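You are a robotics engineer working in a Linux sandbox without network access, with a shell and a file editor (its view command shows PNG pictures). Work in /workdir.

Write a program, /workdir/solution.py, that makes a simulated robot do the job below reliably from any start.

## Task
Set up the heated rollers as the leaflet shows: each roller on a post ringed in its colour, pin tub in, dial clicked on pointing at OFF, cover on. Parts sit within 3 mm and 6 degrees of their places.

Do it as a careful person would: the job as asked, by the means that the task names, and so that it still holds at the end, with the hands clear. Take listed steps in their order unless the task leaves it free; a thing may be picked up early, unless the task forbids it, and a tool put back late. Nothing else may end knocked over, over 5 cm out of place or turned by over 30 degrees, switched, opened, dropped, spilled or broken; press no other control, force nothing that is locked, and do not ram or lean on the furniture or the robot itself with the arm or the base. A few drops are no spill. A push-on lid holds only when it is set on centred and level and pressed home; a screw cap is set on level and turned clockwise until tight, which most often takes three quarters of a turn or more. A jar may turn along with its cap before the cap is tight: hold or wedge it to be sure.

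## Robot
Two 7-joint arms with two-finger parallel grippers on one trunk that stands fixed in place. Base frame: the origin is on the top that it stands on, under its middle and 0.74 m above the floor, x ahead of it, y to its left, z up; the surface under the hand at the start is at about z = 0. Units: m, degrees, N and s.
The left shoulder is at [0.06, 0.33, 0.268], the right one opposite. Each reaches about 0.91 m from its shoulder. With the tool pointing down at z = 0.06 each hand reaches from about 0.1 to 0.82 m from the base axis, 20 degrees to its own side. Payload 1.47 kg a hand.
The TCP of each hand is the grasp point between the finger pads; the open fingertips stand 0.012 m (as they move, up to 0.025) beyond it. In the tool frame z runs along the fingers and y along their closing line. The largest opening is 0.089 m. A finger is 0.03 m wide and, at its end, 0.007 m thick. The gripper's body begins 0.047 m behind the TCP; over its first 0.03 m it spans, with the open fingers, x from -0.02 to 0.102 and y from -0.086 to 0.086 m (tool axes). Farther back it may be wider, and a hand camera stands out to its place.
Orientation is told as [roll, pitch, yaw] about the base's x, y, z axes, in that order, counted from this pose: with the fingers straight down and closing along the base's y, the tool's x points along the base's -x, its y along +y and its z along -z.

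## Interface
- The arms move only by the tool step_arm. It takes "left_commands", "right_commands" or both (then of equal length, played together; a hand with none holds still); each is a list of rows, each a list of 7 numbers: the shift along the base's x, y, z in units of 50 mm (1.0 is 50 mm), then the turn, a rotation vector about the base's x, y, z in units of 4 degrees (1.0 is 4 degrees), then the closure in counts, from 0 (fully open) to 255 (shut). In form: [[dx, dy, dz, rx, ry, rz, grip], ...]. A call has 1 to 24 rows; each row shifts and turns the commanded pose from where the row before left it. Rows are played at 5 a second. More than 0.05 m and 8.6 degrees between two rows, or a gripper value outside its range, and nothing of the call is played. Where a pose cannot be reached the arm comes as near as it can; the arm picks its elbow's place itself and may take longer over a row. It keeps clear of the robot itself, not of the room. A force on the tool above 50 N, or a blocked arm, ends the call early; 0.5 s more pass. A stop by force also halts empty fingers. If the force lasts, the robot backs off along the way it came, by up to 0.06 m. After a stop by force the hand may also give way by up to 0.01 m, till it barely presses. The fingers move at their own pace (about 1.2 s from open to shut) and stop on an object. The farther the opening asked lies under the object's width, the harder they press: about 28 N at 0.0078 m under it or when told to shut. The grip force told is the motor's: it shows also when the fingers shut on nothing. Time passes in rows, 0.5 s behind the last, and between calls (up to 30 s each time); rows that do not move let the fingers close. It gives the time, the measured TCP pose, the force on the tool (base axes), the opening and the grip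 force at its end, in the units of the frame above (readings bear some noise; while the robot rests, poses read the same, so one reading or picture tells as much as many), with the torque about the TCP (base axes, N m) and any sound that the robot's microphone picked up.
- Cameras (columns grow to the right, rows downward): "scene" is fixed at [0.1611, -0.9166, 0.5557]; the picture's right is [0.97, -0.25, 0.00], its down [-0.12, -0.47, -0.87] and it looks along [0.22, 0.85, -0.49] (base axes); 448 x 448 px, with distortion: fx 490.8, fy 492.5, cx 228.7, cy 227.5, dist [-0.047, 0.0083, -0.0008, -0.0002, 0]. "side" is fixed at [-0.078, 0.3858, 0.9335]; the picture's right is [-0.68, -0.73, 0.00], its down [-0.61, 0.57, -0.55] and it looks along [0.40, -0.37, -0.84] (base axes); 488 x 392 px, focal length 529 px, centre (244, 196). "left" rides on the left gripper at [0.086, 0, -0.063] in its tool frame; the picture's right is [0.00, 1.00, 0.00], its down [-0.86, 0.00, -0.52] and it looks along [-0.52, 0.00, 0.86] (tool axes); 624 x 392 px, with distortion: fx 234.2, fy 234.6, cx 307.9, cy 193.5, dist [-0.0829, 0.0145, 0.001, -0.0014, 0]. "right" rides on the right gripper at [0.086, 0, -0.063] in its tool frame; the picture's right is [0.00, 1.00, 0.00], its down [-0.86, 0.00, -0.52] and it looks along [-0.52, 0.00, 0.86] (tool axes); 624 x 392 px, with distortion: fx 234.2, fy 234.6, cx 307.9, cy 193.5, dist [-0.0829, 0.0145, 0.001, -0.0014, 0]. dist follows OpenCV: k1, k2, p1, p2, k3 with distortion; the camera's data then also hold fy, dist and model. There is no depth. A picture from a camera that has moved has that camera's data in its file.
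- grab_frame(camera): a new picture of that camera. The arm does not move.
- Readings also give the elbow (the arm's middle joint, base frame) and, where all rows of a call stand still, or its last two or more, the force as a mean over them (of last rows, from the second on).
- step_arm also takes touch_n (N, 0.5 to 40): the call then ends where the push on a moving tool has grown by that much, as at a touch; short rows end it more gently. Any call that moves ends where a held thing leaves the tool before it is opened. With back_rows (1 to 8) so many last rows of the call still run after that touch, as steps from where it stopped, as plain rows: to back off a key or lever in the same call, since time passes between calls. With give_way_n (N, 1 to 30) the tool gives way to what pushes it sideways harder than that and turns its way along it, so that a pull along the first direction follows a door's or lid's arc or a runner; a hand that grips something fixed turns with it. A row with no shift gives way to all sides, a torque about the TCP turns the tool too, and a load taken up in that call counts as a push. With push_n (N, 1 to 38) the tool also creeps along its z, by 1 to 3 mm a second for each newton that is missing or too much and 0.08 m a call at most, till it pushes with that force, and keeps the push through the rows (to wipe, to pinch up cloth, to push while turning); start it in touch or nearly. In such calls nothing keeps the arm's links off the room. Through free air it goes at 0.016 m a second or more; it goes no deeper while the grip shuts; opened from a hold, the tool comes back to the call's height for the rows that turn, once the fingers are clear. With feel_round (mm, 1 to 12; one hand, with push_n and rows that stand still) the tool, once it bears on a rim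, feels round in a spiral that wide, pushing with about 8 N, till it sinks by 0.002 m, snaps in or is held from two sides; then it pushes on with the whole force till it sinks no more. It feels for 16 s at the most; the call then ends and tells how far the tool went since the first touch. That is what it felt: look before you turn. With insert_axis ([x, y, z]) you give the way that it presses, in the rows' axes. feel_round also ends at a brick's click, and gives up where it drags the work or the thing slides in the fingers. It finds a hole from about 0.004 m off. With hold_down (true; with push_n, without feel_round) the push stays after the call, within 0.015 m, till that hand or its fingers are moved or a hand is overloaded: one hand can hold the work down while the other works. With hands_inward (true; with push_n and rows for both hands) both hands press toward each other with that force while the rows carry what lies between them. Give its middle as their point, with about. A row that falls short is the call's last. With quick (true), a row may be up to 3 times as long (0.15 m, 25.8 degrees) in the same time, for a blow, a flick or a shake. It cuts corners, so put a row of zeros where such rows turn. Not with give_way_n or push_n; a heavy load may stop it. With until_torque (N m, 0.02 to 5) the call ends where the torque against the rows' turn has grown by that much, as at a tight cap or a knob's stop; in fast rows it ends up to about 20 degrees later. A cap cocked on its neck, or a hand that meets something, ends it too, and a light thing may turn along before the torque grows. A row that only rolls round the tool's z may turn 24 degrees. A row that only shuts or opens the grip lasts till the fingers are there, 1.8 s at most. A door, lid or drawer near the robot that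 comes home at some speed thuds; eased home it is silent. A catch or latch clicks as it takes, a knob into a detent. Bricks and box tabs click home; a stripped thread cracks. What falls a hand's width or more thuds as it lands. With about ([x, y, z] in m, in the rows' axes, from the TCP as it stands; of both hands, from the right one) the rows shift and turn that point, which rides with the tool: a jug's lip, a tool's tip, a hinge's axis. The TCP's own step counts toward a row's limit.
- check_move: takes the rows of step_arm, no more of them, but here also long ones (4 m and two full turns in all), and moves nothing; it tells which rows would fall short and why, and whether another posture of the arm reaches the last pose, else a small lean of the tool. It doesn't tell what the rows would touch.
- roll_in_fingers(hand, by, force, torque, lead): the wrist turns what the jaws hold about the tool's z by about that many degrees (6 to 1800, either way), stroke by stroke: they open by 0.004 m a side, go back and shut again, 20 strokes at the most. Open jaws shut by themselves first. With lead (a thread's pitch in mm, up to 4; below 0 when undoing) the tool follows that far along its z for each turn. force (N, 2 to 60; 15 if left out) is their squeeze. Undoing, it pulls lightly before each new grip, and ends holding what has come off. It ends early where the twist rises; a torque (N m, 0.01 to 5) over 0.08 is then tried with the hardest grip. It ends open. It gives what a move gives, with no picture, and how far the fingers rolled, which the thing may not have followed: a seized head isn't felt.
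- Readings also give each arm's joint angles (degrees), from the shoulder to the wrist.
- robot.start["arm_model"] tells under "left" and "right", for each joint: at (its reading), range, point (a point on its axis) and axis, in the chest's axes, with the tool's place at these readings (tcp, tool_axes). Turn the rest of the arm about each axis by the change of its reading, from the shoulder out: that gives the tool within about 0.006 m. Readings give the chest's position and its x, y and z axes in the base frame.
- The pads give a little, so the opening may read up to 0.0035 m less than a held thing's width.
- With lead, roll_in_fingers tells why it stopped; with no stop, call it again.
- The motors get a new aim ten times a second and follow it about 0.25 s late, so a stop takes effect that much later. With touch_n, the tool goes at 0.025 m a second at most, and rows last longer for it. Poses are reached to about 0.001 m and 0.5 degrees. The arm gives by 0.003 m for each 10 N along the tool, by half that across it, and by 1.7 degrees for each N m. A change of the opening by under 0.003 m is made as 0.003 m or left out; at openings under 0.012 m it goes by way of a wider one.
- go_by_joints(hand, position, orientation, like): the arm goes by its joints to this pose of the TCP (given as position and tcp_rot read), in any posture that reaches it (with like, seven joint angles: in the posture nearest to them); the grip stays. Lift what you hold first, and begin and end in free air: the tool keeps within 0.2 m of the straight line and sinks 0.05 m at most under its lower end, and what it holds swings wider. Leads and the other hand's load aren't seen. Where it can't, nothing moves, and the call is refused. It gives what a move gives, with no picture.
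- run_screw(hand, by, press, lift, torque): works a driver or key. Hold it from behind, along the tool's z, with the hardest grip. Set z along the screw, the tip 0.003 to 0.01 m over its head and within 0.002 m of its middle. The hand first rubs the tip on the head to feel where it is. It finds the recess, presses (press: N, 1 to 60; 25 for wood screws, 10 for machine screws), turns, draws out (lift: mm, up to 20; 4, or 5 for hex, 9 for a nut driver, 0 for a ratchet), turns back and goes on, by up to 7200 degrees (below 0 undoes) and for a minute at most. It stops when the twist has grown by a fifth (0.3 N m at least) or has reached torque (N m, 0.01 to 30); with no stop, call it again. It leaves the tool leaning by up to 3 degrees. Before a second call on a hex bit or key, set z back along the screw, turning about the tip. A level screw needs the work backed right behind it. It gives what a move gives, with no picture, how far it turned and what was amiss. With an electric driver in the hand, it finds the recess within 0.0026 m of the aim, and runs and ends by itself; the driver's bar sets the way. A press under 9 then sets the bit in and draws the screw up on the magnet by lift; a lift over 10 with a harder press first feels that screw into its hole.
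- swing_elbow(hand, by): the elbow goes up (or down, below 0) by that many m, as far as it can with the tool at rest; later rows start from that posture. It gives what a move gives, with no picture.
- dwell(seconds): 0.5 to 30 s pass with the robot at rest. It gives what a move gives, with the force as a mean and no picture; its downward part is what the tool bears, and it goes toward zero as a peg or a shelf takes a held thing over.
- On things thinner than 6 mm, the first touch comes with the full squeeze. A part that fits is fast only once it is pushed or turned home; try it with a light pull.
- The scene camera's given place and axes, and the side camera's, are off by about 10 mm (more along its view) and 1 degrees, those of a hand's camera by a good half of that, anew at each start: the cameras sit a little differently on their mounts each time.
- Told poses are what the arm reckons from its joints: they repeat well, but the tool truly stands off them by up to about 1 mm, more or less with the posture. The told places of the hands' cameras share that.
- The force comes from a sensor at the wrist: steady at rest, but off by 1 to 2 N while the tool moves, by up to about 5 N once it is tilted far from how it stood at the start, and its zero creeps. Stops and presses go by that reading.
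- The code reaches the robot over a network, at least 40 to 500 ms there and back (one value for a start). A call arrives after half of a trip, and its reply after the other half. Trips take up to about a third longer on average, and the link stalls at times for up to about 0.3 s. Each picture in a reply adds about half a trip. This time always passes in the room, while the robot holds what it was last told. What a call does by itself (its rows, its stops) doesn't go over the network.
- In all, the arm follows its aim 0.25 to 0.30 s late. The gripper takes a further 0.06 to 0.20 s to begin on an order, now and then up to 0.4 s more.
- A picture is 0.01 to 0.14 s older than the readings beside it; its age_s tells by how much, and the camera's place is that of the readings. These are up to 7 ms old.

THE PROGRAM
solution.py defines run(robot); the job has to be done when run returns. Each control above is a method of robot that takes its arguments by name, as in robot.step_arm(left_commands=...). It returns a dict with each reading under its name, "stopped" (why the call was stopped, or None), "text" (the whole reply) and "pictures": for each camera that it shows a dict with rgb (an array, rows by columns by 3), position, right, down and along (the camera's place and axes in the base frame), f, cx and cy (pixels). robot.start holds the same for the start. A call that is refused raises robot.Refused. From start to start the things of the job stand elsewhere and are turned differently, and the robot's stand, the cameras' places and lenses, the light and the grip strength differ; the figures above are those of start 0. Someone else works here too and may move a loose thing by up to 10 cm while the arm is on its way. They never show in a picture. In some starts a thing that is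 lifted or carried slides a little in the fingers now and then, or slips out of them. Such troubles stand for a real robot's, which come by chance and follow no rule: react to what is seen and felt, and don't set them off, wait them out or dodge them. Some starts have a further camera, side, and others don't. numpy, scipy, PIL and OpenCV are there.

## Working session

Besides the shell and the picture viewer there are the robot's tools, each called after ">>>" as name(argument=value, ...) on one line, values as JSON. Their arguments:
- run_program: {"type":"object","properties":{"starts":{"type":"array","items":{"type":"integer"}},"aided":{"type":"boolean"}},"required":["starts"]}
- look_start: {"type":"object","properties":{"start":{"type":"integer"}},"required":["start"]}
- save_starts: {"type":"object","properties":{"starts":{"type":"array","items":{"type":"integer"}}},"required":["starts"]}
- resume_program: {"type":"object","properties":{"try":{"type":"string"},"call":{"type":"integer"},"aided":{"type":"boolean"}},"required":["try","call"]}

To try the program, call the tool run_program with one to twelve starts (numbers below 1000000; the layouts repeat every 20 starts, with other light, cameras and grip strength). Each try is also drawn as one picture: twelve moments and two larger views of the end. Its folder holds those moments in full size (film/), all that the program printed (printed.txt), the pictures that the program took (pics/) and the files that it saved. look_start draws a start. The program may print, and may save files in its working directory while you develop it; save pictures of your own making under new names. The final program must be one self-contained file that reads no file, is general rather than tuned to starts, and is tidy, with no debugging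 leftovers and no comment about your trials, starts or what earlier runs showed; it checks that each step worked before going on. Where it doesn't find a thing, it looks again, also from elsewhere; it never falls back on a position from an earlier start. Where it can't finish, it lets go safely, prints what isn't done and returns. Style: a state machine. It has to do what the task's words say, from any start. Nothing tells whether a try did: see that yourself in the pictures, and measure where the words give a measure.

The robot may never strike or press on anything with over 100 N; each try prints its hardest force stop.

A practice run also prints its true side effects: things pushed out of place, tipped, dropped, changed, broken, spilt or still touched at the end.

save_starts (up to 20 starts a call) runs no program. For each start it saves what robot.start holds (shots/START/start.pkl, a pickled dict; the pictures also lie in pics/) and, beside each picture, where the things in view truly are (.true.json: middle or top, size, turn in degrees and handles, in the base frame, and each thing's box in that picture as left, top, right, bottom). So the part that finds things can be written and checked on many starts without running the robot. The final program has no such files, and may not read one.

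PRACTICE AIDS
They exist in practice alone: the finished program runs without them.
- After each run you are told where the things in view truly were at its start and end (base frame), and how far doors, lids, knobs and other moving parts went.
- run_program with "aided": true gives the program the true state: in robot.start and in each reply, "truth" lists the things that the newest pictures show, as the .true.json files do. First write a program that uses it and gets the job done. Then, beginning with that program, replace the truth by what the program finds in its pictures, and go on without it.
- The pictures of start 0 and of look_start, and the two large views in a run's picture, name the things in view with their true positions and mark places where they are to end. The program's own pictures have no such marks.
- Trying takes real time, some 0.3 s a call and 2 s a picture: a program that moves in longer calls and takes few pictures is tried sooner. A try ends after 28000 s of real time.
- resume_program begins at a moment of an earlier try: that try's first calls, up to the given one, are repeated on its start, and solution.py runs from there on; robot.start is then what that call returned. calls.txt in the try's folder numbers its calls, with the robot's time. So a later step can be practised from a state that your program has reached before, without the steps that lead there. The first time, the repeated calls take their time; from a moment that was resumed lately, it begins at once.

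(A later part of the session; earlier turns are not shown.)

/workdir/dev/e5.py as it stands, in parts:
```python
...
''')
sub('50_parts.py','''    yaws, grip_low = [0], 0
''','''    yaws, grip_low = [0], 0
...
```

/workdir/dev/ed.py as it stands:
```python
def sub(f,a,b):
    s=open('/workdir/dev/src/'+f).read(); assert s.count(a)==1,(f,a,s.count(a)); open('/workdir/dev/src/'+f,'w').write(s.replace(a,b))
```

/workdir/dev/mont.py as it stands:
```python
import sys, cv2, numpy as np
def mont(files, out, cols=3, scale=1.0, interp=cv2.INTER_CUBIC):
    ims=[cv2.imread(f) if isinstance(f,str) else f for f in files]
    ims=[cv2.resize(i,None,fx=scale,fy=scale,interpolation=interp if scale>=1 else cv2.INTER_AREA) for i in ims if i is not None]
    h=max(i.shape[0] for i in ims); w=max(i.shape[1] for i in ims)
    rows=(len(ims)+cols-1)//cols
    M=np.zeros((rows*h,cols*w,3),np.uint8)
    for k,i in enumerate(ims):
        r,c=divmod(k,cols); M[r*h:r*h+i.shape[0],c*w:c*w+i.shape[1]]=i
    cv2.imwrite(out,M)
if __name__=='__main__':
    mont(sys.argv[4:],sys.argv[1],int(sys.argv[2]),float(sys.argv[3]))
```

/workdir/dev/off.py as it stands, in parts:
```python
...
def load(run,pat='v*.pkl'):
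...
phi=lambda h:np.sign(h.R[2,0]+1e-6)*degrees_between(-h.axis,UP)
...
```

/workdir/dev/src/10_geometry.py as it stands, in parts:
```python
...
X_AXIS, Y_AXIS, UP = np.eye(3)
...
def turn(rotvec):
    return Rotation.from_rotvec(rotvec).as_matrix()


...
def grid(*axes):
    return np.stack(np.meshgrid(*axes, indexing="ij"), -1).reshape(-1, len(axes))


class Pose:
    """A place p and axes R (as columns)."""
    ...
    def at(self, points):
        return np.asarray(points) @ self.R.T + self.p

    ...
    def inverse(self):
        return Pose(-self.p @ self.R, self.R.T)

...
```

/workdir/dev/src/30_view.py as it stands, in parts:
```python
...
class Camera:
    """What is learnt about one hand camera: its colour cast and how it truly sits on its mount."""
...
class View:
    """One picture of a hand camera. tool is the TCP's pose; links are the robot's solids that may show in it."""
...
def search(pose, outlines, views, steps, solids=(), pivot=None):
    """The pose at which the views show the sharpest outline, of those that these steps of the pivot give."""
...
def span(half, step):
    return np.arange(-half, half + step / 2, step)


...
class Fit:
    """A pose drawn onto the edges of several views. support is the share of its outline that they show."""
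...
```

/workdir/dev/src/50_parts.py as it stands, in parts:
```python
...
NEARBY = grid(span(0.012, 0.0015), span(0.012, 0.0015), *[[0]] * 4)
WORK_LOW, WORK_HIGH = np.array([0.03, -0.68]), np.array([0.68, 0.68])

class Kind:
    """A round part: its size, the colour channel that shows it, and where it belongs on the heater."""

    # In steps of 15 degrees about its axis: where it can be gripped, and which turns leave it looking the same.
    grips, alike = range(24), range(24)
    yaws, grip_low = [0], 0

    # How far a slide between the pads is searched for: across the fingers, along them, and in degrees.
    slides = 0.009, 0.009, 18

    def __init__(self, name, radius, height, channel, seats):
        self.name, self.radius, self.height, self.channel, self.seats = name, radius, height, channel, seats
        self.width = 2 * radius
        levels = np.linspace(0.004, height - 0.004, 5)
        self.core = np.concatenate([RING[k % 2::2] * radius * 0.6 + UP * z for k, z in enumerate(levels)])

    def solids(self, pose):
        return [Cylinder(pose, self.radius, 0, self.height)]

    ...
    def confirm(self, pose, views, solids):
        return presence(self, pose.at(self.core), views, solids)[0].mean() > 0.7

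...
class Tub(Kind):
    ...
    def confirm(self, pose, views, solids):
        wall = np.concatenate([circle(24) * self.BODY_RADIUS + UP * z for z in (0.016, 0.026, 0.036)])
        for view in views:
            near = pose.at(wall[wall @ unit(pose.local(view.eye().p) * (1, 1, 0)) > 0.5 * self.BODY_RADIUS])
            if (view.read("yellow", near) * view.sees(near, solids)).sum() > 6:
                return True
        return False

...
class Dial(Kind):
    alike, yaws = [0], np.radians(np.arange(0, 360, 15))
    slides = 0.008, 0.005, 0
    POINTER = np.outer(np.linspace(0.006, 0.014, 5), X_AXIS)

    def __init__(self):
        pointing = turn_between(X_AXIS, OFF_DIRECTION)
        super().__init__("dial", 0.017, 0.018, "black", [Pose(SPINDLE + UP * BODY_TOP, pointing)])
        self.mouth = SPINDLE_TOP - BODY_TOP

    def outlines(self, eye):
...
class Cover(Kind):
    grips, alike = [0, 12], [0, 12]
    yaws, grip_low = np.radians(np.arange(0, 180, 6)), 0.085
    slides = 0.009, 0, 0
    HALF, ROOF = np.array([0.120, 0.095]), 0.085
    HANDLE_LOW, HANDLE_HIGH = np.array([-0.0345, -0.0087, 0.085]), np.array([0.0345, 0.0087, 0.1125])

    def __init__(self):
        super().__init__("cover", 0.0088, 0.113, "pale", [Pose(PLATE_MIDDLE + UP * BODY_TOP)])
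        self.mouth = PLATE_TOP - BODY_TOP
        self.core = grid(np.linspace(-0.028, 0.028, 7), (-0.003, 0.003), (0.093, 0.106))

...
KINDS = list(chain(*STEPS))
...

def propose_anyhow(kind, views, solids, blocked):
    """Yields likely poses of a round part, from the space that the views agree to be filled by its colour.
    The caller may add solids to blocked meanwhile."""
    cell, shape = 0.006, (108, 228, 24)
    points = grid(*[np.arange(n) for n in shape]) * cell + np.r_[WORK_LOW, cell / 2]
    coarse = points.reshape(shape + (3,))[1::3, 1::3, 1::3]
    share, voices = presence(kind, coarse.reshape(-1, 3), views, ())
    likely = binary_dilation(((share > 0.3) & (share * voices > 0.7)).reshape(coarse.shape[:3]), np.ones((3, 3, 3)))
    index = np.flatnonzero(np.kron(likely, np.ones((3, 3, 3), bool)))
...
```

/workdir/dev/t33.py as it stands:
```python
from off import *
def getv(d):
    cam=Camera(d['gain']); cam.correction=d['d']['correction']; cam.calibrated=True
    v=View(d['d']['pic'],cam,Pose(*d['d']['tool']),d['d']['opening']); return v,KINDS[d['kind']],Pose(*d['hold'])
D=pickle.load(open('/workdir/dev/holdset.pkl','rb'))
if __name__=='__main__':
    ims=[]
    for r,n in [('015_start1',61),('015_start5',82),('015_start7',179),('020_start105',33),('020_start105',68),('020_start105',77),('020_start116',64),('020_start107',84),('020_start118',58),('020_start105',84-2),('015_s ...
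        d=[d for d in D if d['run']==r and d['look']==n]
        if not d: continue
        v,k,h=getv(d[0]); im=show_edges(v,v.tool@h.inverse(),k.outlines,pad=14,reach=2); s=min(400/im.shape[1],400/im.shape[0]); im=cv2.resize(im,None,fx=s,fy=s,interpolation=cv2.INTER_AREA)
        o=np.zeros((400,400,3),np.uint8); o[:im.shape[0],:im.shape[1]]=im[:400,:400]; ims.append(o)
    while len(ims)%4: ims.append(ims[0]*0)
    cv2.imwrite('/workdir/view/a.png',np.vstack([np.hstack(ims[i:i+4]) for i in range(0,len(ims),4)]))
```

View /workdir/view/a.png

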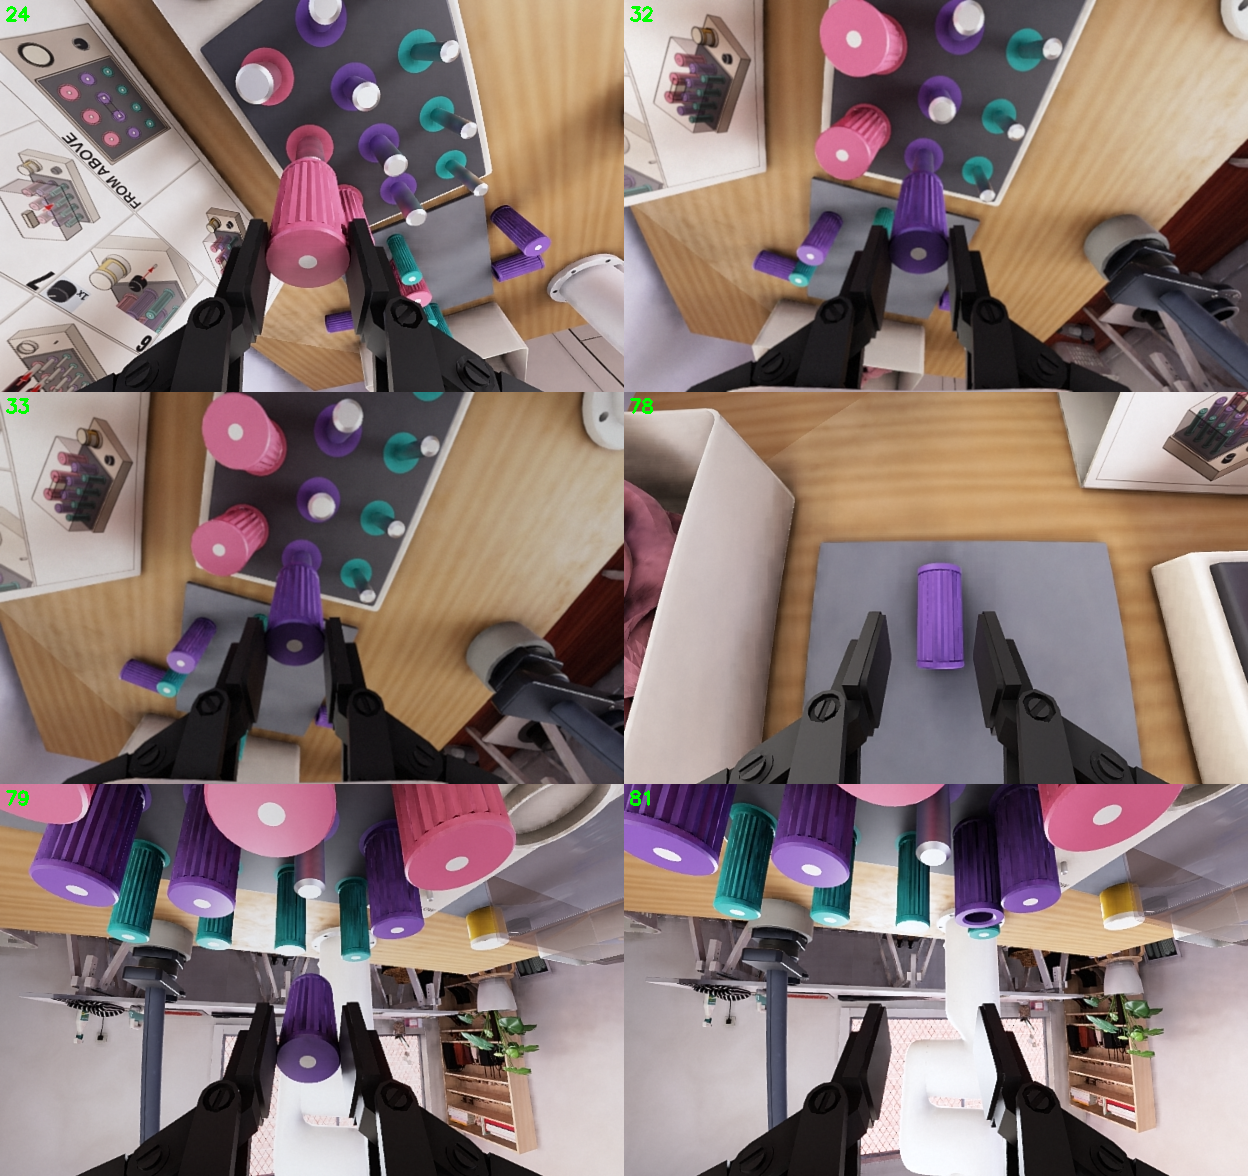

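```bash
cd /workdir/dev && W=210 ./lg 022_start202 500 540 "LOOK\|seated"; echo ...; W=230 ./lg 022_start202 615 690 "seated"; grep FOUND /workdir/runs/022_start202/log.txt | cut -c1-400; echo; W=230 ./lg 022_start206 120 140 seated;  grep FOUND /workdir/runs/022_start206/log.txt | cut -c1-700
```

```text
[501]   step r 1  [0.2624, 0.0187, 0.1153] [-0.3, -30.2, -117.8] F [0.2, -0.7, -0.6] w 0.0353   
[502]   step r 5  [0.2622, 0.0182, 0.1656] [-0.3, -30.1, -117.8] F [0.5, -0.6, -0.6] w 0.0353   
[503]   step r 1  [0.2627, 0.0187, 0.1828] [-0.3, -30.1, -117.8] F [0.5, -0.3, -0.4] w 0.0353   
[504] STATE choose s072
[504] STATE choose_harder s073
[510]   go_b r 0  [0.33, -0.5506, 0.36] [0.1, -0.2, 89.9] F [0.7, -0.4, -0.6] w 0.0353 [-39, -24, 0, 119, 0, 86, 51]  {'like_off': 0.5}
[510] PLAN pink roller [0.2199 0.3866 0.019 ] tilt 90 left phi -105 cost 16.6 (array([0.424, 0.24 , 0.027]), 90) STEEP [  79.  -26.  -60.  143.  144.  -74. -154.]
[510] STATE approach s074
[520]   step l 1  [0.33, 0.5495, 0.3601] [0.1, 0.0, 90.0] F [0.6, 0.1, -0.3] w 0.048   
[522]   go_b l 0  [0.5536, 0.4682, 0.4601] [-60.0, 17.4, 85.8] F [1.0, 0.1, 1.3] w 0.048 [0, -25, -20, 127, 48, 32, -137]  {'like_off': 1.1}
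[525]   go_b l 0  [0.2593, 0.3951, 0.1953] [-15.6, -14.4, 165.9] F [1.0, 0.1, -0.2] w 0.048 [78, -26, -59, 143, 144, -74, -154]  {'like_off': 0.3}
[526]   step l 4  [0.175, 0.396, 0.135] [-15.6, -14.4, 165.9] F [0.6, -0.1, -0.2] w 0.048   
[527]   step l 2  [0.175, 0.3957, 0.0902] [-15.2, -14.6, 165.4] F [1.0, 0.1, -0.2] w 0.048   
[528] refit sup 0.92 [51] [ 0.6004  0.1185 -0.0313] [-0.0023 -0.0072  0.1369] ev 0.9
[528] STATE grasp s075
[530]   step l 1  [0.1757, 0.3943, 0.0906] [-15.7, -14.7, 166.0] F [0.8, 0.1, -0.3] w 0.048   
[533]   step l 13 {'touch_n': 4} [0.1787, 0.3955, 0.0436] [-16.1, -13.8, 166.2] F [1.8, -0.3, 8.0] w 0.048  TOUCH 13
[533] TROUBLE the fingers met something on their way to the pink roller
[533] STATE recover s076
[537]   step l 5  [0.1759, 0.3957, 0.0944] [-15.3, -14.2, 166.0] F [0.7, 0.0, -0.4] w 0.048   
[538]   step l 2  [0.1754, 0.3969, 0.1353] [-15.8, -14.3, 166.2] F [0.8, -0.3, -0.3] w 0.048   
[540]   step l 4  [0.2597, 0.3961, 0.1882] [-15.6, -14.9, 165.6] F [0.8, -0.2, -0.4] w 0.048   
[540] STATE survey s077
...
[622]   go_b r 0  [0.33, -0.5501, 0.3602] [0.0, 0.1, -179.9] F [0.5, -0.4, -0.5] w 0.0353 [-38, -25, -1, 119, 0, 86, -39]  {'like_off': 1.6}
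[625]   go_b l 0  [0.0504, 0.5367, 0.1841] [-21.3, -19.4, -22.5] F [0.5, 0.1, 0.0] w 0.048 [-96, -25, -2, 147, 4, 86, 55]  {'like_off': 2.7}
[626]   step l 1  [0.0506, 0.5377, 0.1842] [-21.2, -19.4, -22.7] F [0.4, 0.2, 0.2] w 0.048   
[626] LOOK 72 left look
[626] examine [ 0.52 -0.53] [np.float64(0.95), np.float64(0.94)]
[626] STATE choose s080
[626] STATE examine s081
[629]   go_b l 0  [-0.0215, 0.1733, 0.1723] [-46.3, 4.1, 56.0] F [0.7, 0.2, 0.7] w 0.048 [-159, -48, -31, 165, -44, 104, 73]  {'like_off': 0.9}
[630] LOOK 73 left look
[630] examine [ 0.56 -0.56] [np.float64(0.98), np.float64(0.98)]
[630] STATE choose s082
[630] STATE choose_harder s083
[635]   go_b l 0  [-0.1047, 0.4889, 0.2587] [-17.6, 17.9, 31.6] F [0.5, 0.2, -0.2] w 0.048 [-99, -36, -16, 142, -22, 95, 107]  {'like_off': 0.3}
[637]   go_b l 0  [0.3302, 0.5499, 0.3604] [-0.2, 0.2, -0.2] F [0.6, -0.2, 0.2] w 0.048 [-39, -25, 0, 119, 0, 86, 141]  {'like_off': 0.3}
[637] PLAN purple roller [0.2171 0.1469 0.016 ] tilt 90 left phi -45 cost 6.3 seat  [147. -59. -31. 167. -54. 106. 144.]
[637] STATE approach s084
[658]   step l 1  [0.3296, 0.5503, 0.3601] [-0.2, 0.1, -0.1] F [0.5, 0.1, 0.1] w 0.0418   
[662]   go_b l 0  [0.157, 0.1441, 0.1868] [-0.3, 45.2, -177.5] F [0.8, -0.4, 0.9] w 0.0418 [140, -56, -25, 168, -52, 101, 140]  {'like_off': 7.0}
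[664]   step l 4  [0.1516, 0.144, 0.0823] [0.3, 44.8, -177.1] F [0.9, -0.3, 1.0] w 0.0418   
[665] LOOK 74 left look
[665] refit sup 1.00 [52] [ 1.2545  0.4606 -0.0061] [ 0.0002 -0.004   0.3537] ev 0.0
[665] STATE grasp s085
[666]   step l 1  [0.1529, 0.1427, 0.0822] [-0.4, 44.8, -176.9] F [0.8, -0.5, 1.2] w 0.0418   
[670]   step l 13 {'touch_n': 4} [0.1525, 0.1439, 0.0327] [0.3, 45.1, -176.8] F [0.7, -0.1, 0.8] w 0.0418   
[671]   step l 1  [0.1524, 0.1448, 0.0329] [0.2, 45.0, -176.8] F [0.8, -0.1, 1.1] w 0.0319   
[672]   step l 5  [0.152, 0.1448, 0.0827] [0.2, 45.0, -176.8] F [0.8, -0.3, 0.4] w 0.0319   
[674]   step l 4  [0.1594, 0.1453, 0.1876] [0.3, 45.4, -176.8] F [0.9, -0.2, 0.9] w 0.0319   
[674] STATE carry s086
[675]   go_b l 0  [0.1594, 0.1452, 0.1873] [0.3, 45.4, -176.8] F [0.8, -0.1, 0.8] w 0.0 [140, -56, -25, 168, -52, 102, 140] stopped (left hand): the held thing left the tool
[676]   step l 1  [0.1594, 0.1452, 0.1873] [0.3, 45.4, -176.8] F [0.9, -0.1, 0.7] w 0.0   
[676] TROUBLE the left arm was stopped on its way (stopped (left hand): the held thing left the tool
[676] STATE recover s087
[679]   step l 1  [0.1594, 0.145, 0.1881] [0.3, 45.3, -176.8] F [0.6, -0.1, 0.7] w 0.0415   
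[679] STATE survey s088
[682]   go_b l 0  [0.3201, 0.089, 0.3703] [14.6, 22.8, -174.2] F [0.7, 0.0, 0.3] w 0.0415 [46, -45, 1, 140, -9, 60, 53]  {'like_off': 2.0}
[683] LOOK 75 left look
[689]   go_b l 0  [0.2741, -0.0507, 0.2434] [-3.8, 18.0, 14.7] F [0.4, 0.0, -0.4] w 0.0415 [53, -4, -1, 120, 19, 69, -121]  {'like_off': 0.9}
[690] LOOK 76 left look
[83] FOUND [('pink', [0.422, 0.35, 0.008], 0, np.True_), ('pink', [0.22, 0.386, 0.019], 90, np.False_), ('pink', [0.358, 0.191, 0.008], 0, np.True_), ('purp', [0.294, 0.329, 0.008], 0, np.True_), ('purp', [0.218, 0.148, 0.016], 90, np.False_), ('purp', [0.421, 0.152, 0.008], 0, np.True_), ('purp', [0.437, 0.283, 0.008], 0, np.True_), ('teal', [0.325, 0.262, 0.008], 0, np.True_), ('teal', [0.319, 0
[603] FOUND [('pink', [0.221, 0.386, 0.019], 90, False), ('purp', [0.219, 0.148, 0.016], 90, False), ('pin ', [0.233, -0.278, 0.008], 0, np.True_), ('dial', [0.258, -0.418, 0.008], 0, np.True_), ('cove', [0.391, -0.392, 0.008], 0, True)]
[736] FOUND [('pink', [0.22, 0.386, 0.019], 90, np.False_), ('purp', [0.151, 0.147, 0.016], 90, np.False_), ('pin ', [0.233, -0.278, 0.008], 0, np.True_), ('dial', [0.258, -0.418, 0.008], 0, np.True_), ('cove', [0.391, -0.392, 0.008], 0, True)]

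[131]   step l 1  [0.4118, 0.1911, 0.321] [1.9, 11.4, 120.3] F [0.0, 0.2, -0.1] w 0.0476   
[133]   go_b l 0  [0.2827, 0.3554, 0.2242] [-0.1, 0.2, 69.7] F [0.1, 0.1, -0.3] w 0.0476 [42, -67, -35, 156, -32, 87, -81]  {'like_off': 1.9}
[135]   step l 4  [0.2826, 0.3536, 0.1275] [0.1, -0.1, 70.3] F [0.2, 0.2, -0.4] w 0.0476   
[136] LOOK 19 left look
[136] refit sup 0.06 [51] [13.0947 -9.3886  0.019 ] [ 0.0022 -0.0014 -0.    ] ev -1.1
[136] TROUBLE the pink roller is no longer where it was
[136] STATE recover s005
[99] FOUND [('pink', [0.423, 0.351, 0.008], 0, np.True_), ('pink', [0.283, 0.355, 0.008], 0, np.True_), ('pink', [0.341, 0.219, 0.008], 0, np.True_), ('purp', [0.276, 0.192, 0.008], 0, np.True_), ('purp', [0.437, 0.158, 0.008], 0, np.True_), ('purp', [0.276, 0.299, 0.008], 0, np.True_), ('purp', [0.423, 0.285, 0.008], 0, np.True_), ('teal', [0.34, 0.153, 0.008], 0, np.True_), ('teal', [0.449, 0.222, 0.008], 0, np.True_), ('teal', [0.365, 0.314, 0.008], 0, np.True_), ('teal', [0.375, 0.377, 0.008], 17, np.False_), ('pin ', [0.245, -0.33, 0.008], 0, np.True_), ('dial', [0.231, -0.483, 0.008], 0, np.True_), ('cove', [0.398, -0.401, 0.008], 0, True)]
[212] FOUND [('pink', [0.309, 0.338, 0.008], 0, np.True_), ('pink', [0.341, 0.219, 0.008], 0, np.True_), ('pink', [0.423, 0.351, 0.008], 0, np.True_), ('purp', [0.277, 0.192, 0.008], 0, np.True_), ('purp', [0.276, 0.299, 0.008], 0, np.True_), ('purp', [0.438, 0.157, 0.008], 0, np.True_), ('purp', [0.423, 0.285, 0.008], 0, np.True_), ('teal', [0.341, 0.153, 0.008], 0, np.True_), ('teal', [0.449, 0.222, 0.008], 0, np.True_), ('teal', [0.365, 0.314, 0.008], 0, np.True_), ('teal', [0.375, 0.378, 0.008], 16, np.True_), ('pin ', [0.245, -0.33, 0.008], 0, np.True_), ('dial', [0.231, -0.483, 0.008], 0, np.True_), ('cove', [0.398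, -0.4, 0.008], 0, True)]
```

```bash
cd /workdir/dev && cat holdstat.py; cat t36.py; grep -n "def loadn" -A14 off.py; ls /workdir/runs
```

```text
import re,sys,glob
for d in sys.argv[1:]:
  for f in sorted(glob.glob(f'/workdir/runs/{d}*/log.txt')):
    L=open(f).read().split('\n'); n=0; phi=None
    for i,l in enumerate(L):
        if 'PLAN' in l: phi=re.search(r'phi (\S+)',l)[1]
        if 'LOOK' in l: look=l.split()[2]
        m=re.search(r'hold (firm|slid) (\*?) ?\[(\d+)\] \[(\d+)\] (.*)',l)
        if m:
            if m[1]=='firm': firm=m
            else: slid=m
        if 'TRUEHOLD' in l:
            n+=1; sup=int(firm[3])/max(1,int(firm[4]))
            if slid[2] or 'SLIDE' in l or sup<0.7:
                print(f.split('/')[3][4:].replace('start',''),f.split('/')[3][:3],'w'+look,'phi',phi,'F %s/%s'%(firm[3],firm[4]),'S%s %s/%s'%(slid[2],slid[3],slid[4]),re.sub(' +',' ',l.split('TRUEHOLD')[1]))
import numpy as np,sys
for var in sys.argv[1:]:
  R=np.load(f'/tmp/hold_{var}.npy'); print(var)
  for name,ks in (('roller',(0,1,2)),('tub',(3,)),('dial',(4,)),('cover',(5,))):
    for margin,sup in ((0.06,0),(0.12,0),(0.18,0),(0.25,0),(0.12,0.7),(9,0)):
        s=''
        for pert in (0,1):
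            r=R[np.isin(R[:,0],ks)&(R[:,1]==pert)]
            use=(r[:,8]>r[:,3]+margin*r[:,4])&(r[:,8]>sup*r[:,9]); e=np.where(use[:,None],r[:,10:13],r[:,5:8])
            s+=' | n%d slid %d lat>2.5:%d >4:%d ax>4:%d tilt>4:%d sup %.2f'%(len(r),use.sum(),(e[:,0]>2.5).sum(),(e[:,0]>4).sum(),(e[:,1]>4).sum(),(e[:,2]>4).sum(),np.median(r[:,3]/np.maximum(1,r[:,4])))
        if name in('roller','tub') or margin in(0.12,0.25): print(' ',name,margin,sup,s)
92:def loadn(run,n):
93-    d=pickle.load(open(f'/workdir/runs/{run}/w{int(n):03d}.pkl','rb')); first=[pickle.load(open(f,'rb')) for f in sorted(glob.glob(f'/workdir/runs/{run}/w*.pkl'))[:14]]
94-    cam=Camera(neutral_gain([[x for x in first if x['side']==d['side']][0]['pic']])); cam.correction=d['correction']; cam.calibrated=True
95-    v=View(d['pic'],cam,Pose(*d['tool']),d['opening']); v.side=d['side']; v.d=d; return v
96-def show_edges(v,pose,outlines,solids=(),reach=3,k=4,pad=15,gain=1.0):
97-    O=outlines(pose.local(v.eye().p)); pts=pose.at(np.concatenate([o.points for o in O])); e=Edges(v,pose,O,reach,solids)
98-    im=cv2.resize(np.clip(v.rgb[...,::-1]*gain,0,255).astype(np.uint8),None,fx=k,fy=k,interpolation=cv2.INTER_CUBIC)
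99-    seen=v.sees(pts,solids); draw(v,pts[~seen],k,im,(255,0,0)); draw(v,pts[seen],k,im,(0,255,255))
100-    m=e.misfit(pose); u=v.project(pose.at(e.points))
101-    for a,b in zip(u,u-m[:,None]*e.normals): cv2.circle(im,tuple(np.round(((b+0.5)*k-0.5)*16).astype(int).tolist()),28,(0,255,0),-1,cv2.LINE_AA,4)
102-    u=v.project(pts); lo=np.maximum(0,(u.min(0)-pad)*k).astype(int); hi=((u.max(0)+pad)*k).astype(int)
103-    return im[lo[1]:hi[1],lo[0]:hi[0]]
104-def restore(run,n):
105-    d=pickle.load(open(f'/workdir/runs/{run}/s{int(n):03d}.pkl','rb')); job=Job(Fake(int(run.split('start')[1]))); w=job.world
106-    P=lambda p:p and Pose(*p); B=lambda b:Box(P(b[0]),-b[1],b[1]); S=lambda s:Part(KINDS[s[0]],P(s[1]),None if s[2] is None else KINDS[s[0]].seats[s[2]],s[3])
002_start0
003_start0
004_start0
004_start14
004_start2
004_start5
005_start1
005_start3
005_start4
006_start17
007_start17
008_start13
008_start16
008_start17
009_start17
010_start13
010_start16
010_start17
011_start17
012_start0
012_start13
012_start17
013_start13
014_start17
015_start1
015_start2
015_start3
015_start4
015_start5
015_start7
016_start16
016_start7
017_start16
018_start10
018_start14
018_start15
019_start14
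020_start102
020_start105
020_start107
020_start111
020_start116
020_start118
021_start2
022_start202
022_start203
022_start206
022_start208
022_start209
022_start211
```

```bash
cd /workdir/dev && cat holdset.py t35.py; python holdstat.py 022 020 | cut -c1-170
```

```text
from off import *
import re
def collect(pats):
    out=[]
    for d in pats:
      for f in sorted(glob.glob(f'/workdir/runs/{d}*/log.txt')):
        run=f.split('/')[3]; L=open(f).read().split('\n'); first=False; state=None
        for i,l in enumerate(L):
            m=re.search(r'STATE (\w+) s(\d+)',l)
            if m:
                if m[1] in('align','set_aside') and prev=='carry' and prev2=='grasp': state=int(m[2]); good=True; cnt=0
                elif m[1] not in ('align',): state=None
                else: state=None
                prev2,prev=(prev if 'prev' in dir() else None),m[1]
            if 'LOOK' in l: look=int(l.split()[2])
            if 'TRUEHOLD' in l and state:
                e=np.array(re.search(r'before \[(.*?)\]',l)[1].split(),float); t=re.search(r'tilt true (\d+) before (\d+)',l)
                if cnt==0: good=np.linalg.norm(e)<2.6 and abs(int(t[1])-int(t[2]))<=1
                cnt+=1
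                out.append((run,state,look,cnt,good))
    return out
if __name__=='__main__':
    D=[]
    for run,state,look,cnt,good in collect(sys.argv[1:]):
        job=restore(run,state); v=loadn(run,look); k=job.plan.part.kind
        T=pickle.load(open(f'/workdir/runs/{run}/t{look:03d}.pkl','rb'))
        pose=v.tool@job.plan.hold.inverse(); c=pose.at(UP*k.height/2); t=min(T,key=lambda t:np.linalg.norm(c-t['centre']))
        D.append(dict(run=run,state=state,look=look,cnt=cnt,good=good,kind=KINDS.index(k),hold=(job.plan.hold.p,job.plan.hold.R),centre=t['centre'],tilt=t['tilt'],d=v.d,gain=v.camera.gain))
    pickle.dump(D,open('holdset.pkl','wb')); print(len(D),sum(d['good'] for d in D))
from t33 import *
def face(eye,r,z,sign):
    ring=circle(28); ring=ring[ring@eye>r]
    return [Outline(ring*r+UP*z,np.cross(UP,ring),ring,'colour')] if sign*(eye[2]-z)>0.01 and len(ring) else []
def held(k,var):
    def roller(eye):
        o=cylinder_outlines(eye,k.radius,0,k.height,'colour',bevel=0.0005)
        o=o[:-2]+cylinder_outlines(eye,k.radius-0.0003,0.004,k.height-0.004,k.channel,(False,False))
        o+=face(eye,k.radius-0.0007,k.height,1)+face(eye,k.radius-0.0003,0,-1)
        if eye[2]>k.height+0.02: o.append(disc_outline(UP*k.height,0.004,'colour',16))
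        return o
    def tub(eye):
        return cylinder_outlines(eye,0.023,0,0.042,'colour',(True,False))+cylinder_outlines(eye,0.024,0.042,0.05,'colour')[:2]+face(eye,0.023,0.05,1)
    if var=='old': return k.outlines
    if isinstance(k,Roller): return roller
    if k is TUB: return tub
    return k.outlines
def measure(v,k,hold,O):
    pose, pads = v.tool @ hold.inverse(), hold @ Pose(UP * 0.012)
    firm = Fit(pose, O, [v], [8e-4, 0.001, 4e-4, 0.003, 0.008, 0.003], pivot=pads)
    sideways, deeper, degrees = k.slides
    slides = grid(span(sideways, 0.001), [0], span(deeper, 0.001), [0], np.radians(span(degrees, 1.5)), [0])
    slid = search(firm.pose, O, [v], slides, pivot=pads)
    spread = np.maximum(np.ptp(slides, axis=0) / 12, [0, 6e-4, 4e-4, 0.003, 0.003, 0.003])
    slid = Fit(slid, O, [v], spread, (), (3, 2, 2), pads)
    return firm,slid
if __name__=='__main__':
    var=sys.argv[1]; rng=np.random.default_rng(0); R=[]
    for d in D:
        if not d['good'] or (d['kind']<3 and d['look']%2 and abs(phi(Pose(*d['hold'])))<10): continue
        v,k,h=getv(d); true=v.tool@h.inverse(); O=held(k,var)
        for pert in (0,1):
            hh=h
            if pert:
                g=(-UP)@v.tool.R*(1,0,1); a=rng.normal()*0.5; g=turn(Y_AXIS*a)@unit(g)
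                s=g*rng.uniform(0.002,0.007); ang=np.radians(rng.uniform(-7,7))*(k.slides[2]>0); s[2]*=k.slides[1]>0
                move=Pose(UP*0.012)@Pose(-s,turn(Y_AXIS*ang))@Pose(-UP*0.012)
                hh=(move@h.inverse()).inverse()
            row=[d['kind'],pert,phi(h)]
            for f in measure(v,k,hh,O):
                e=f.pose.p-true.p
                row+=[f.hits[0],f.expected[0],np.hypot(*(e@true.R)[:2])*1000,abs(e@true.axis)*1000,degrees_between(f.pose.axis,true.axis)]
            R.append(row)
    np.save(f'/tmp/hold_{var}.npy',R)
202 022 w33 phi 15 F 47/59 S 51/59  purp before [ 2.2 -0.4 1.6] after [ 0.6 -1.7 0.9] tilt true 0 before 0 after 0 SLIDE
202 022 w42 phi 0 F 30/58 S* 52/58  teal before [ 1.6 -0.4 -1.7] after [ 2.7 -0.2 -1.1] tilt true 2 before 0 after 3 
202 022 w43 phi 0 F 54/58 S 53/58  teal before [ 2.5 -0.2 -1.3] after [ 2.4 0.1 -1.3] tilt true 1 before 0 after 0 SLIDE
202 022 w101 phi 15 F 31/46 S 34/49  pin before [ 0.3 -0.4 -1.1] after [ 1.5 -0.4 -0.9] tilt true 0 before 0 after 0 
202 022 w102 phi 15 F 31/47 S 36/51  pin before [ 1.5 -0.1 -1.1] after [ 1.9 -0.1 -0.8] tilt true 0 before 0 after 0 
202 022 w116 phi 0 F 15/19 S 15/19  cove before [ 2.9 1.3 -1.4] after [ 2.7 1.2 -1.3] tilt true 0 before 0 after 0 SLIDE
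203 022 w49 phi 0 F 50/57 S 51/57  teal before [2.4 0.3 1.3] after [0.8 0.5 0.8] tilt true 0 before 0 after 0 SLIDE
203 022 w54 phi 15 F 33/48 S 37/47  teal before [ 0.2 -0.9 1.3] after [ 0.3 -1. 1.2] tilt true 0 before 0 after 0 
203 022 w57 phi 105 F 34/49 S 34/63  pink before [1.4 0.5 0.8] after [ 0.9 -0.6 0.7] tilt true 90 before 90 after 90 
203 022 w59 phi 60 F 43/61 S* 56/60  pink before [-0.4 -0.2 -0.8] after [ 0.3 -0.7 2.3] tilt true 0 before 0 after 2 
203 022 w72 phi 15 F 25/47 S 24/47  pin before [0.1 0.5 0.7] after [ 0.9 -0.4 0.7] tilt true 0 before 0 after 0 
203 022 w73 phi 15 F 32/46 S 33/47  pin before [ 0.7 -0.2 0.7] after [ 0.7 -0.2 1. ] tilt true 0 before 0 after 0 
203 022 w87 phi 0 F 18/25 S 17/24  cove before [ 2.2 0.9 -1.5] after [ 2.8 1. -1.6] tilt true 0 before 0 after 0 SLIDE
206 022 w34 phi 0 F 48/60 S 46/60  pink before [-2. -0.4 -1.9] after [-0.1 -0.2 -0.8] tilt true 0 before 0 after 1 SLIDE
206 022 w79 phi 15 F 32/47 S 32/45  pin before [ 1. -0. -0.9] after [ 0.7 -0.3 -0.5] tilt true 0 before 0 after 0 
206 022 w92 phi 0 F 15/24 S 15/24  cove before [ 2.4 -0.8 0.5] after [ 2.6 -1.1 0.4] tilt true 0 before 0 after 0 
206 022 w93 phi 0 F 15/27 S 15/28  cove before [ 2.4 -0.3 0.4] after [ 2.6 -0.7 0.3] tilt true 0 before 0 after 0 
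208 022 w20 phi 0 F 54/58 S 54/58  pink before [2.1 0.8 1.5] after [0.4 1.2 1. ] tilt true 0 before 0 after 1 SLIDE
208 022 w24 phi 0 F 16/57 S* 54/64  pink before [2.4 0.2 8. ] after [ 1.7 -0.5 -0.9] tilt true 0 before 0 after 1 SLIDE
208 022 w32 phi 0 F 17/57 S* 41/59  purp before [-0.1 0.8 17.1] after [-2.5 1. 6.4] tilt true 2 before 0 after 6 SLIDE
208 022 w33 phi 0 F 40/59 S 54/66  purp before [-2.9 0.1 6.5] after [-2.8 0.1 6.2] tilt true 4 before 0 after 0 SLIDE
208 022 w73 phi 0 F 24/24 S 24/25  teal before [-2.7 0.5 0.6] after [-2.5 -0.2 0.6] tilt true 0 before 0 after 0 SLIDE
208 022 w79 phi -45 F 1/19 S* 6/22  purp before [-27.9 1. 14.3] after [-38.1 1.6 20.8] tilt true 51 before 0 after 3 SLIDE
208 022 w80 phi -45 F 4/23 S 7/23  purp before [-37.9 1.5 20.6] after [-39.1 1.1 20.5] tilt true 55 before 0 after 0 SLIDE
209 022 w83 phi 0 F 15/25 S 15/26  cove before [ 1.2 -0.4 0.6] after [ 0.5 -1.3 0.5] tilt true 0 before 0 after 0 
209 022 w84 phi 0 F 15/28 S 15/28  cove before [ 0.9 -1.4 0.4] after [ 0.7 -1.7 0.4] tilt true 0 before 0 after 0 
211 022 w72 phi 0 F 25/43 S 34/45  pin before [ 0.4 0.2 -0.6] after [-0.1 1.1 -0.2] tilt true 0 before 0 after 0 
102 020 w34 phi 15 F 28/42 S 28/42  purp before [0.6 0.7 0.4] after [0.8 0.6 0.4] tilt true 0 before 0 after 0 
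105 020 w25 phi 0 F 30/43 S 30/44  pink before [-1. -1. 0.6] after [-1.2 -1.3 0.7] tilt true 1 before 0 after 0 
105 020 w29 phi 15 F 30/44 S 30/45  purp before [0.1 0.3 0.4] after [ 0.4 -0.8 0.4] tilt true 0 before 0 after 0 
105 020 w30 phi 15 F 28/43 S 28/43  purp before [ 1. -1.4 0.1] after [ 1.2 -1.4 0.3] tilt true 0 before 0 after 0 
105 020 w33 phi 15 F 25/42 S 20/40  purp before [ 0.9 -0.4 -0.3] after [ 0.1 -1.3 -0.3] tilt true 0 before 0 after 0 
105 020 w34 phi 15 F 27/42 S 17/40  purp before [ 0.1 -1.2 -0.7] after [-0.2 -1.2 -0.6] tilt true 1 before 0 after 1 
105 020 w39 phi 75 F 28/44 S 26/40  purp before [0.9 0. 0.2] after [ 1.4 -1.3 0.8] tilt true 0 before 0 after 1 
105 020 w40 phi 75 F 27/44 S 25/43  purp before [ 1.4 -1.6 0.6] after [ 0.8 -1.6 0.7] tilt true 1 before 0 after 0 
105 020 w45 phi 15 F 28/42 S 24/39  teal before [-0.3 -1.5 0.3] after [-0.7 -1.5 0.3] tilt true 1 before 0 after 0 
105 020 w56 phi 15 F 24/33 S* 30/33  teal before [-0.6 0.5 0.9] after [-0.7 -0.6 -0.5] tilt true 0 before 0 after 0 
105 020 w62 phi 60 F 29/43 S 13/42  pink before [-0.6 0.3 0.7] after [-1. 0.3 0.2] tilt true 1 before 0 after 0 
105 020 w63 phi 60 F 28/43 S 16/41  pink before [-0.5 -0. 0. ] after [-0.4 0.2 -0.3] tilt true 0 before 0 after 0 
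105 020 w68 phi 60 F 25/43 S 23/41  purp before [0.8 0.1 1.8] after [ 0.1 -0.9 1.6] tilt true 1 before 0 after 0 
105 020 w69 phi 60 F 24/44 S 23/41  purp before [-0.1 -1. 1.4] after [ 0.1 -1.2 1.4] tilt true 1 before 0 after 0 
105 020 w77 phi 15 F 8/39 S* 15/44  pin before [-0.1 -0.3 0.8] after [-0.4 -0.1 11. ] tilt true 0 before 0 after 16 
105 020 w78 phi 15 F 14/44 S* 20/42  pin before [-0.4 -0.1 11.7] after [-0.7 -0.4 0.4] tilt true 15 before 0 after 15 SLIDE
105 020 w82 phi 15 F 21/22 S 21/21  dial before [-1. -0.5 -1. ] after [ 0.2 -0.4 -0.6] tilt true 6 before 0 after 0 SLIDE
105 020 w83 phi 15 F 22/23 S 22/23  dial before [-0.2 0.3 -0.6] after [ 0. -0.1 -0.4] tilt true 6 before 0 after 0 SLIDE
105 020 w84 phi 15 F 14/21 S 14/21  dial before [ 0.3 -0.6 -1.9] after [ 0.1 -0.2 -1.6] tilt true 2 before 0 after 0 
105 020 w92 phi 0 F 15/24 S 15/25  cove before [ 0. -0.4 0.2] after [ 1. -0.5 0.2] tilt true 0 before 0 after 0 
105 020 w93 phi 0 F 15/26 S 15/26  cove before [1.3 0.3 0.2] after [1.5 0.3 0.1] tilt true 0 before 0 after 0 
107 020 w20 phi 15 F 24/43 S* 36/45  pink before [-1.4 0.4 3.1] after [-0.1 0.6 -0.6] tilt true 1 before 0 after 0 SLIDE
107 020 w33 phi -30 F 20/34 S* 30/37  purp before [-1.7 -0.4 0.8] after [ 0. -1.2 -1.9] tilt true 0 before 0 after 2 
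107 020 w34 phi -30 F 32/36 S 34/36  purp before [ 0.3 -1.9 -2.1] after [ 0.4 -1.6 -2.2] tilt true 2 before 0 after 0 SLIDE
107 020 w45 phi 15 F 28/43 S 30/44  purp before [-0.7 0.8 1. ] after [-1.1 0.9 0.5] tilt true 1 before 0 after 0 
107 020 w46 phi 15 F 29/43 S 29/43  purp before [-1.4 0.7 -0.4] after [-1.1 0.6 -0.5] tilt true 0 before 0 after 0 
107 020 w65 phi 30 F 18/44 S 19/45  pin before [1.6 0.3 0.1] after [ 0.8 -0.1 -0.3] tilt true 1 before 0 after 0 
107 020 w66 phi 30 F 19/44 S 19/44  pin before [ 1.1 0. -0.3] after [ 0.9 0.3 -0.4] tilt true 1 before 0 after 0 
107 020 w84 phi 0 F 15/27 S 15/27  cove before [ 0.8 -0.7 -0.2] after [ 1. 0. -0.3] tilt true 0 before 0 after 0 
107 020 w85 phi 0 F 15/28 S 15/28  cove before [1.7 0.2 0.3] after [2. 0.2 0.3] tilt true 0 before 0 after 0 
111 020 w41 phi 0 F 25/43 S 28/44  purp before [-0.3 1. 0. ] after [-0.3 1.6 0. ] tilt true 0 before 0 after 0 
111 020 w58 phi -75 F 17/33 S* 21/33  teal before [ 0.6 -1.5 -1.1] after [ 3.5 -1.3 -6.7] tilt true 0 before 0 after 2 
111 020 w59 phi -75 F 10/33 S* 22/33  teal before [ 4. -1. -7.1] after [ 8. -0.9 -7.5] tilt true 3 before 0 after 9 SLIDE
111 020 w60 phi -75 F 18/33 S 17/33  teal before [ 7.3 -0.5 -6.6] after [ 7.7 -0.3 -6.4] tilt true 7 before 0 after 0 SLIDE
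111 020 w61 phi -75 F 19/34 S 21/34  teal before [ 7.8 -0. -7.4] after [ 7.5 -0.1 -7.3] tilt true 7 before 0 after 0 SLIDE
111 020 w62 phi -75 F 14/33 S* 34/34  teal before [ 7.3 0.5 -6.5] after [-2.2 -0.1 -0.6] tilt true 96 before 90 after 95 SLIDE
116 020 w44 phi 0 F 24/36 S 24/36  teal before [0.5 0.3 0.1] after [-0.6 0.1 0.2] tilt true 1 before 0 after 0 
116 020 w45 phi 0 F 23/35 S 23/36  teal before [-0.7 0.2 0.7] after [-1.1 0.1 0.4] tilt true 1 before 0 after 0 
116 020 w60 phi -45 F 24/35 S 25/38  purp before [-0.6 0.6 2.6] after [-1.6 -0.1 2. ] tilt true 1 before 0 after 0 SLIDE
116 020 w64 phi 30 F 15/46 S 14/45  pin before [1.8 0.3 1.6] after [1.9 0. 1.3] tilt true 0 before 0 after 0 
116 020 w65 phi 30 F 18/45 S 21/45  pin before [ 1. -0.3 0.7] after [ 1.1 -0. 0.7] tilt true 0 before 0 after 0 
116 020 w78 phi 0 F 17/27 S 17/27  cove before [0.7 0.4 0.5] after [0.2 1.1 0.4] tilt true 0 before 0 after 0 
116 020 w79 phi 0 F 17/27 S 17/27  cove before [-0.1 0.9 0.2] after [-0.1 0.7 0.1] tilt true 0 before 0 after 0 
118 020 w41 phi 0 F 29/42 S 29/42  purp before [-1.3 -1.4 -0.9] after [-1.2 -0.9 -0.6] tilt true 1 before 0 after 0 
118 020 w50 phi 0 F 31/42 S 31/42  teal before [ 1.8 -2.4 -0.6] after [ 1.6 -2.2 -0.6] tilt true 1 before 0 after 0 SLIDE
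118 020 w53 phi 0 F 20/35 S 24/34  teal before [ 1.6 -0.4 -1.4] after [ 1.2 -1.9 -1.4] tilt true 0 before 0 after 0 
118 020 w58 phi -90 F 17/22 S* 20/22  teal before [ 0.1 0.3 -0.3] after [ 0.1 0.1 -2.7] tilt true 0 before 0 after 4 
118 020 w59 phi -90 F 21/22 S 21/22  teal before [ 0.2 -0.3 -1.9] after [ 0.4 -0.1 -1.9] tilt true 3 before 0 after 0 SLIDE
118 020 w69 phi 75 F 21/41 S* 38/42  purp before [-1.1 0.2 -3.1] after [ 3.5 -0.4 -2.1] tilt true 6 before 0 after 8 SLIDE
118 020 w88 phi 15 F 22/41 S 23/41  pin before [ 0.4 -0.2 1.2] after [-0.7 0.6 0.8] tilt true 0 before 0 after 0 
118 020 w89 phi 15 F 17/41 S 17/41  pin before [-1.1 0.8 0.4] after [-1.4 0.8 0.3] tilt true 1 before 0 after 1 
118 020 w102 phi 0 F 17/28 S 16/27  cove before [-0.3 -0.3 -0.5] after [-0.4 -1.2 -0.7] tilt true 0 before 0 after 0 
118 020 w103 phi 0 F 15/28 S 13/26  cove before [ 0.2 -0.6 -0.5] after [ 1.3 -0.5 -0.3] tilt true 0 before 0 after 0 
```

```bash
cd /workdir/dev && cat t33.py | head -12; python - <<'E'
from ed import sub
sub('50_parts.py','''def propose_anyhow(''','''def fit_slid(kind, view, hold, slides, pitch):
    """The fit of a held part within these slides of the hold, which are searched at this pitch."""
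    pads, (sideways, deeper, degrees) = hold @ PADS, slides
    steps = grid(span(sideways, pitch), [0], span(deeper, pitch), [0], span(np.radians(degrees), pitch / 0.038), [0])
    pose = search(view.tool @ hold.inverse(), kind.held_outlines, [view], steps, pivot=pads)
    spread = np.maximum(np.ptp(steps, axis=0) / 12, [0, 6e-4, 4e-4, 0.003, 0.003, 0.003])
    return Fit(pose, kind.held_outlines, [view], spread, (), (3, 2, 2), pads)


def fit_held(kind, view, hold, lead):
    """The fit of a part between the fingers. It is taken to have slid or swivelled away from the hold
    only if that leads in support by so much."""
    best = Fit(view.tool @ hold.inverse(), kind.held_outlines, [view], [8e-4, 0.001, 4e-4, 0.003, 0.008, 0.003],
               pivot=hold @ PADS)
    hold, needed = best.pose.inverse() @ view.tool, best.support + lead
    slid = fit_slid(kind, view, hold, kind.slides, 0.001)
    if slid.support > needed:
        best, needed = slid, slid.support
    for angle in kind.swivels if needed < 0.85 else ():
        swivel = PADS @ Pose(R=turn(Y_AXIS * angle)) @ PADS.inverse()
        slid = fit_slid(kind, view, hold @ swivel, FAR_SLIDES, 0.0015)
        support = slid.hits[0] / max(slid.expected[0], 30) - 0.08
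        if support > max(needed, 0.55) and kind.confirm(slid.pose, [view], ()):
            best, needed = slid, support
    return best


def propose_anyhow(''')
sub('50_parts.py','''    # How far a slide between the pads is searched for: across the fingers, along them, and in degrees.
    slides = 0.009, 0.009, 18
''','''    # How far a slide between the pads is searched for: across the fingers, along them, and in degrees.
    # If the part is not found so, a far search is made round each of the swivels.
    slides, swivels = (0.009, 0.009, 18), np.radians(span(90, 15))
''')
sub('50_parts.py','slides = 0.008, 0.005, 0','slides, swivels = (0.008, 0.005, 0), ()')
sub('50_parts.py','slides = 0.009, 0, 0','slides, swivels = (0.009, 0, 0), ()')
sub('50_parts.py','''WORK_LOW, WORK_HIGH =''','''PADS, FAR_SLIDES = Pose(UP * 0.012), (0.018, 0.021, 6.8)
WORK_LOW, WORK_HIGH =''')
E
OMP_NUM_THREADS=1 python holdset.py 018 020 022
cat > t41.py <<'E'
from off import *
D=pickle.load(open('holdset.pkl','rb'))
def getv(d):
    cam=Camera(d['gain']); cam.correction=d['d']['correction']; cam.calibrated=True
    return View(d['d']['pic'],cam,Pose(*d['d']['tool']),d['d']['opening']),KINDS[d['kind']],Pose(*d['hold'])
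if __name__=='__main__':
  for d in D[int(sys.argv[1])::2]:
    v,k,h=getv(d); t0=time.time()
    f=fit_held(k,v,h,0.22); e=(d['centre']-f.pose.at(UP*k.height/2))@v.tool.R*1000
    e0=(d['centre']-(v.tool@h.inverse()).at(UP*k.height/2))@v.tool.R*1000
    if np.linalg.norm(e)>3 or np.linalg.norm(e0)>3 or abs(f.pose.tilt-d['tilt'])>3 or f.support<0.5:
        print(d['run'],d['look'],k.name[:4],round(phi(h)),'sup %.2f'%f.support,f.expected,e0.round(1),e.round(1),'tilt',d['tilt'],round(f.pose.tilt),'%.1fs'%(time.time()-t0),flush=True)
E
export OMP_NUM_THREADS=1; (python t41.py 0 > o1.txt & python t41.py 1 > o2.txt; wait); sort o1.txt o2.txt
```

```text
from off import *
def getv(d):
    cam=Camera(d['gain']); cam.correction=d['d']['correction']; cam.calibrated=True
    v=View(d['d']['pic'],cam,Pose(*d['d']['tool']),d['d']['opening']); return v,KINDS[d['kind']],Pose(*d['hold'])
D=pickle.load(open('/workdir/dev/holdset.pkl','rb'))
if __name__=='__main__':
    ims=[]
    for r,n in [('015_start1',61),('015_start5',82),('015_start7',179),('020_start105',33),('020_start105',68),('020_start105',77),('020_start116',64),('020_start107',84),('020_start118',58),('020_start105',84-2),('015_start3',21),('020_start118',89)]:
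        d=[d for d in D if d['run']==r and d['look']==n]
        if not d: continue
        v,k,h=getv(d[0]); im=show_edges(v,v.tool@h.inverse(),k.outlines,pad=14,reach=2); s=min(400/im.shape[1],400/im.shape[0]); im=cv2.resize(im,None,fx=s,fy=s,interpolation=cv2.INTER_AREA)
        o=np.zeros((400,400,3),np.uint8); o[:im.shape[0],:im.shape[1]]=im[:400,:400]; ims.append(o)
333 307
020_start102 58 teal 45 sup 0.94 [33] [ 1.9  0.2 -0.2] [ 4.1  1.  -2.9] tilt 0 1 0.1s
020_start102 59 teal 45 sup 0.91 [33] [ 1.  -0.3 -0.1] [ 3.2  0.4 -2.7] tilt 0 0 0.1s
020_start105 82 dial 15 sup 0.95 [22] [-1.  -0.5 -1. ] [ 0.2 -0.4 -0.6] tilt 6 0 0.0s
020_start105 83 dial 15 sup 0.95 [22] [-1.5  0.2 -1. ] [ 0.  -0.  -0.5] tilt 6 0 0.1s
020_start107 20 pink 15 sup 0.95 [62] [-1.4  0.4  3.1] [ 0.   0.6 -0.9] tilt 1 0 0.1s
020_start107 21 pink 15 sup 0.92 [62] [-1.4  0.1  4.1] [-0.2  0.3  0.2] tilt 0 0 0.2s
020_start118 50 teal 0 sup 0.77 [57] [ 1.8 -0.7 -1.3] [ 2.2 -2.4 -1. ] tilt 1 0 0.2s
022_start202 115 cove 0 sup 0.68 [28] [ 1.9  0.2 -1.6] [ 2.5  0.9 -1.6] tilt 0 0 0.0s
022_start202 116 cove 0 sup 0.61 [28] [ 2.2  0.6 -1.5] [ 2.6  1.3 -1.5] tilt 0 0 0.0s
022_start202 43 teal 0 sup 0.79 [58] [ 1.5 -0.3 -1.8] [ 3.2  0.2 -1.2] tilt 1 2 0.2s
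022_start203 50 teal 0 sup 0.89 [57] [ 3.2 -0.4  0.8] [ 1.7 -0.1  0.3] tilt 1 0 0.2s
022_start203 60 pink 60 sup 0.88 [60] [-0.4  0.5 -0.8] [ 0.5 -0.3  3. ] tilt 1 1 0.1s
022_start203 87 cove 0 sup 0.73 [26] [ 2.   0.2 -1.6] [ 2.8  0.9 -1.7] tilt 0 0 0.0s
022_start208 24 pink 0 sup 0.84 [64] [2.4 0.2 8. ] [ 1.7 -0.5 -0.9] tilt 0 1 1.0s
022_start208 25 pink 0 sup 0.86 [64] [1.4 0.1 8.3] [ 1.3 -0.7 -0.8] tilt 1 0 0.2s
022_start208 32 purp 0 sup 0.85 [66] [-0.1  0.8 17.1] [ 1.3  1.4 -1. ] tilt 2 1 1.0s
022_start208 33 purp 0 sup 0.83 [66] [-0.5 -0.1 17.3] [ 0.5  0.6 -0.8] tilt 4 5 1.0s
022_start208 79 purp -45 sup 0.70 [69] [-27.9   1.   14.3] [ 4.8  1.4 -2.2] tilt 51 53 0.9s
022_start208 80 purp -45 sup 0.72 [67] [-27.8   0.9  14.1] [0.2 0.4 0.5] tilt 55 55 1.0s
```

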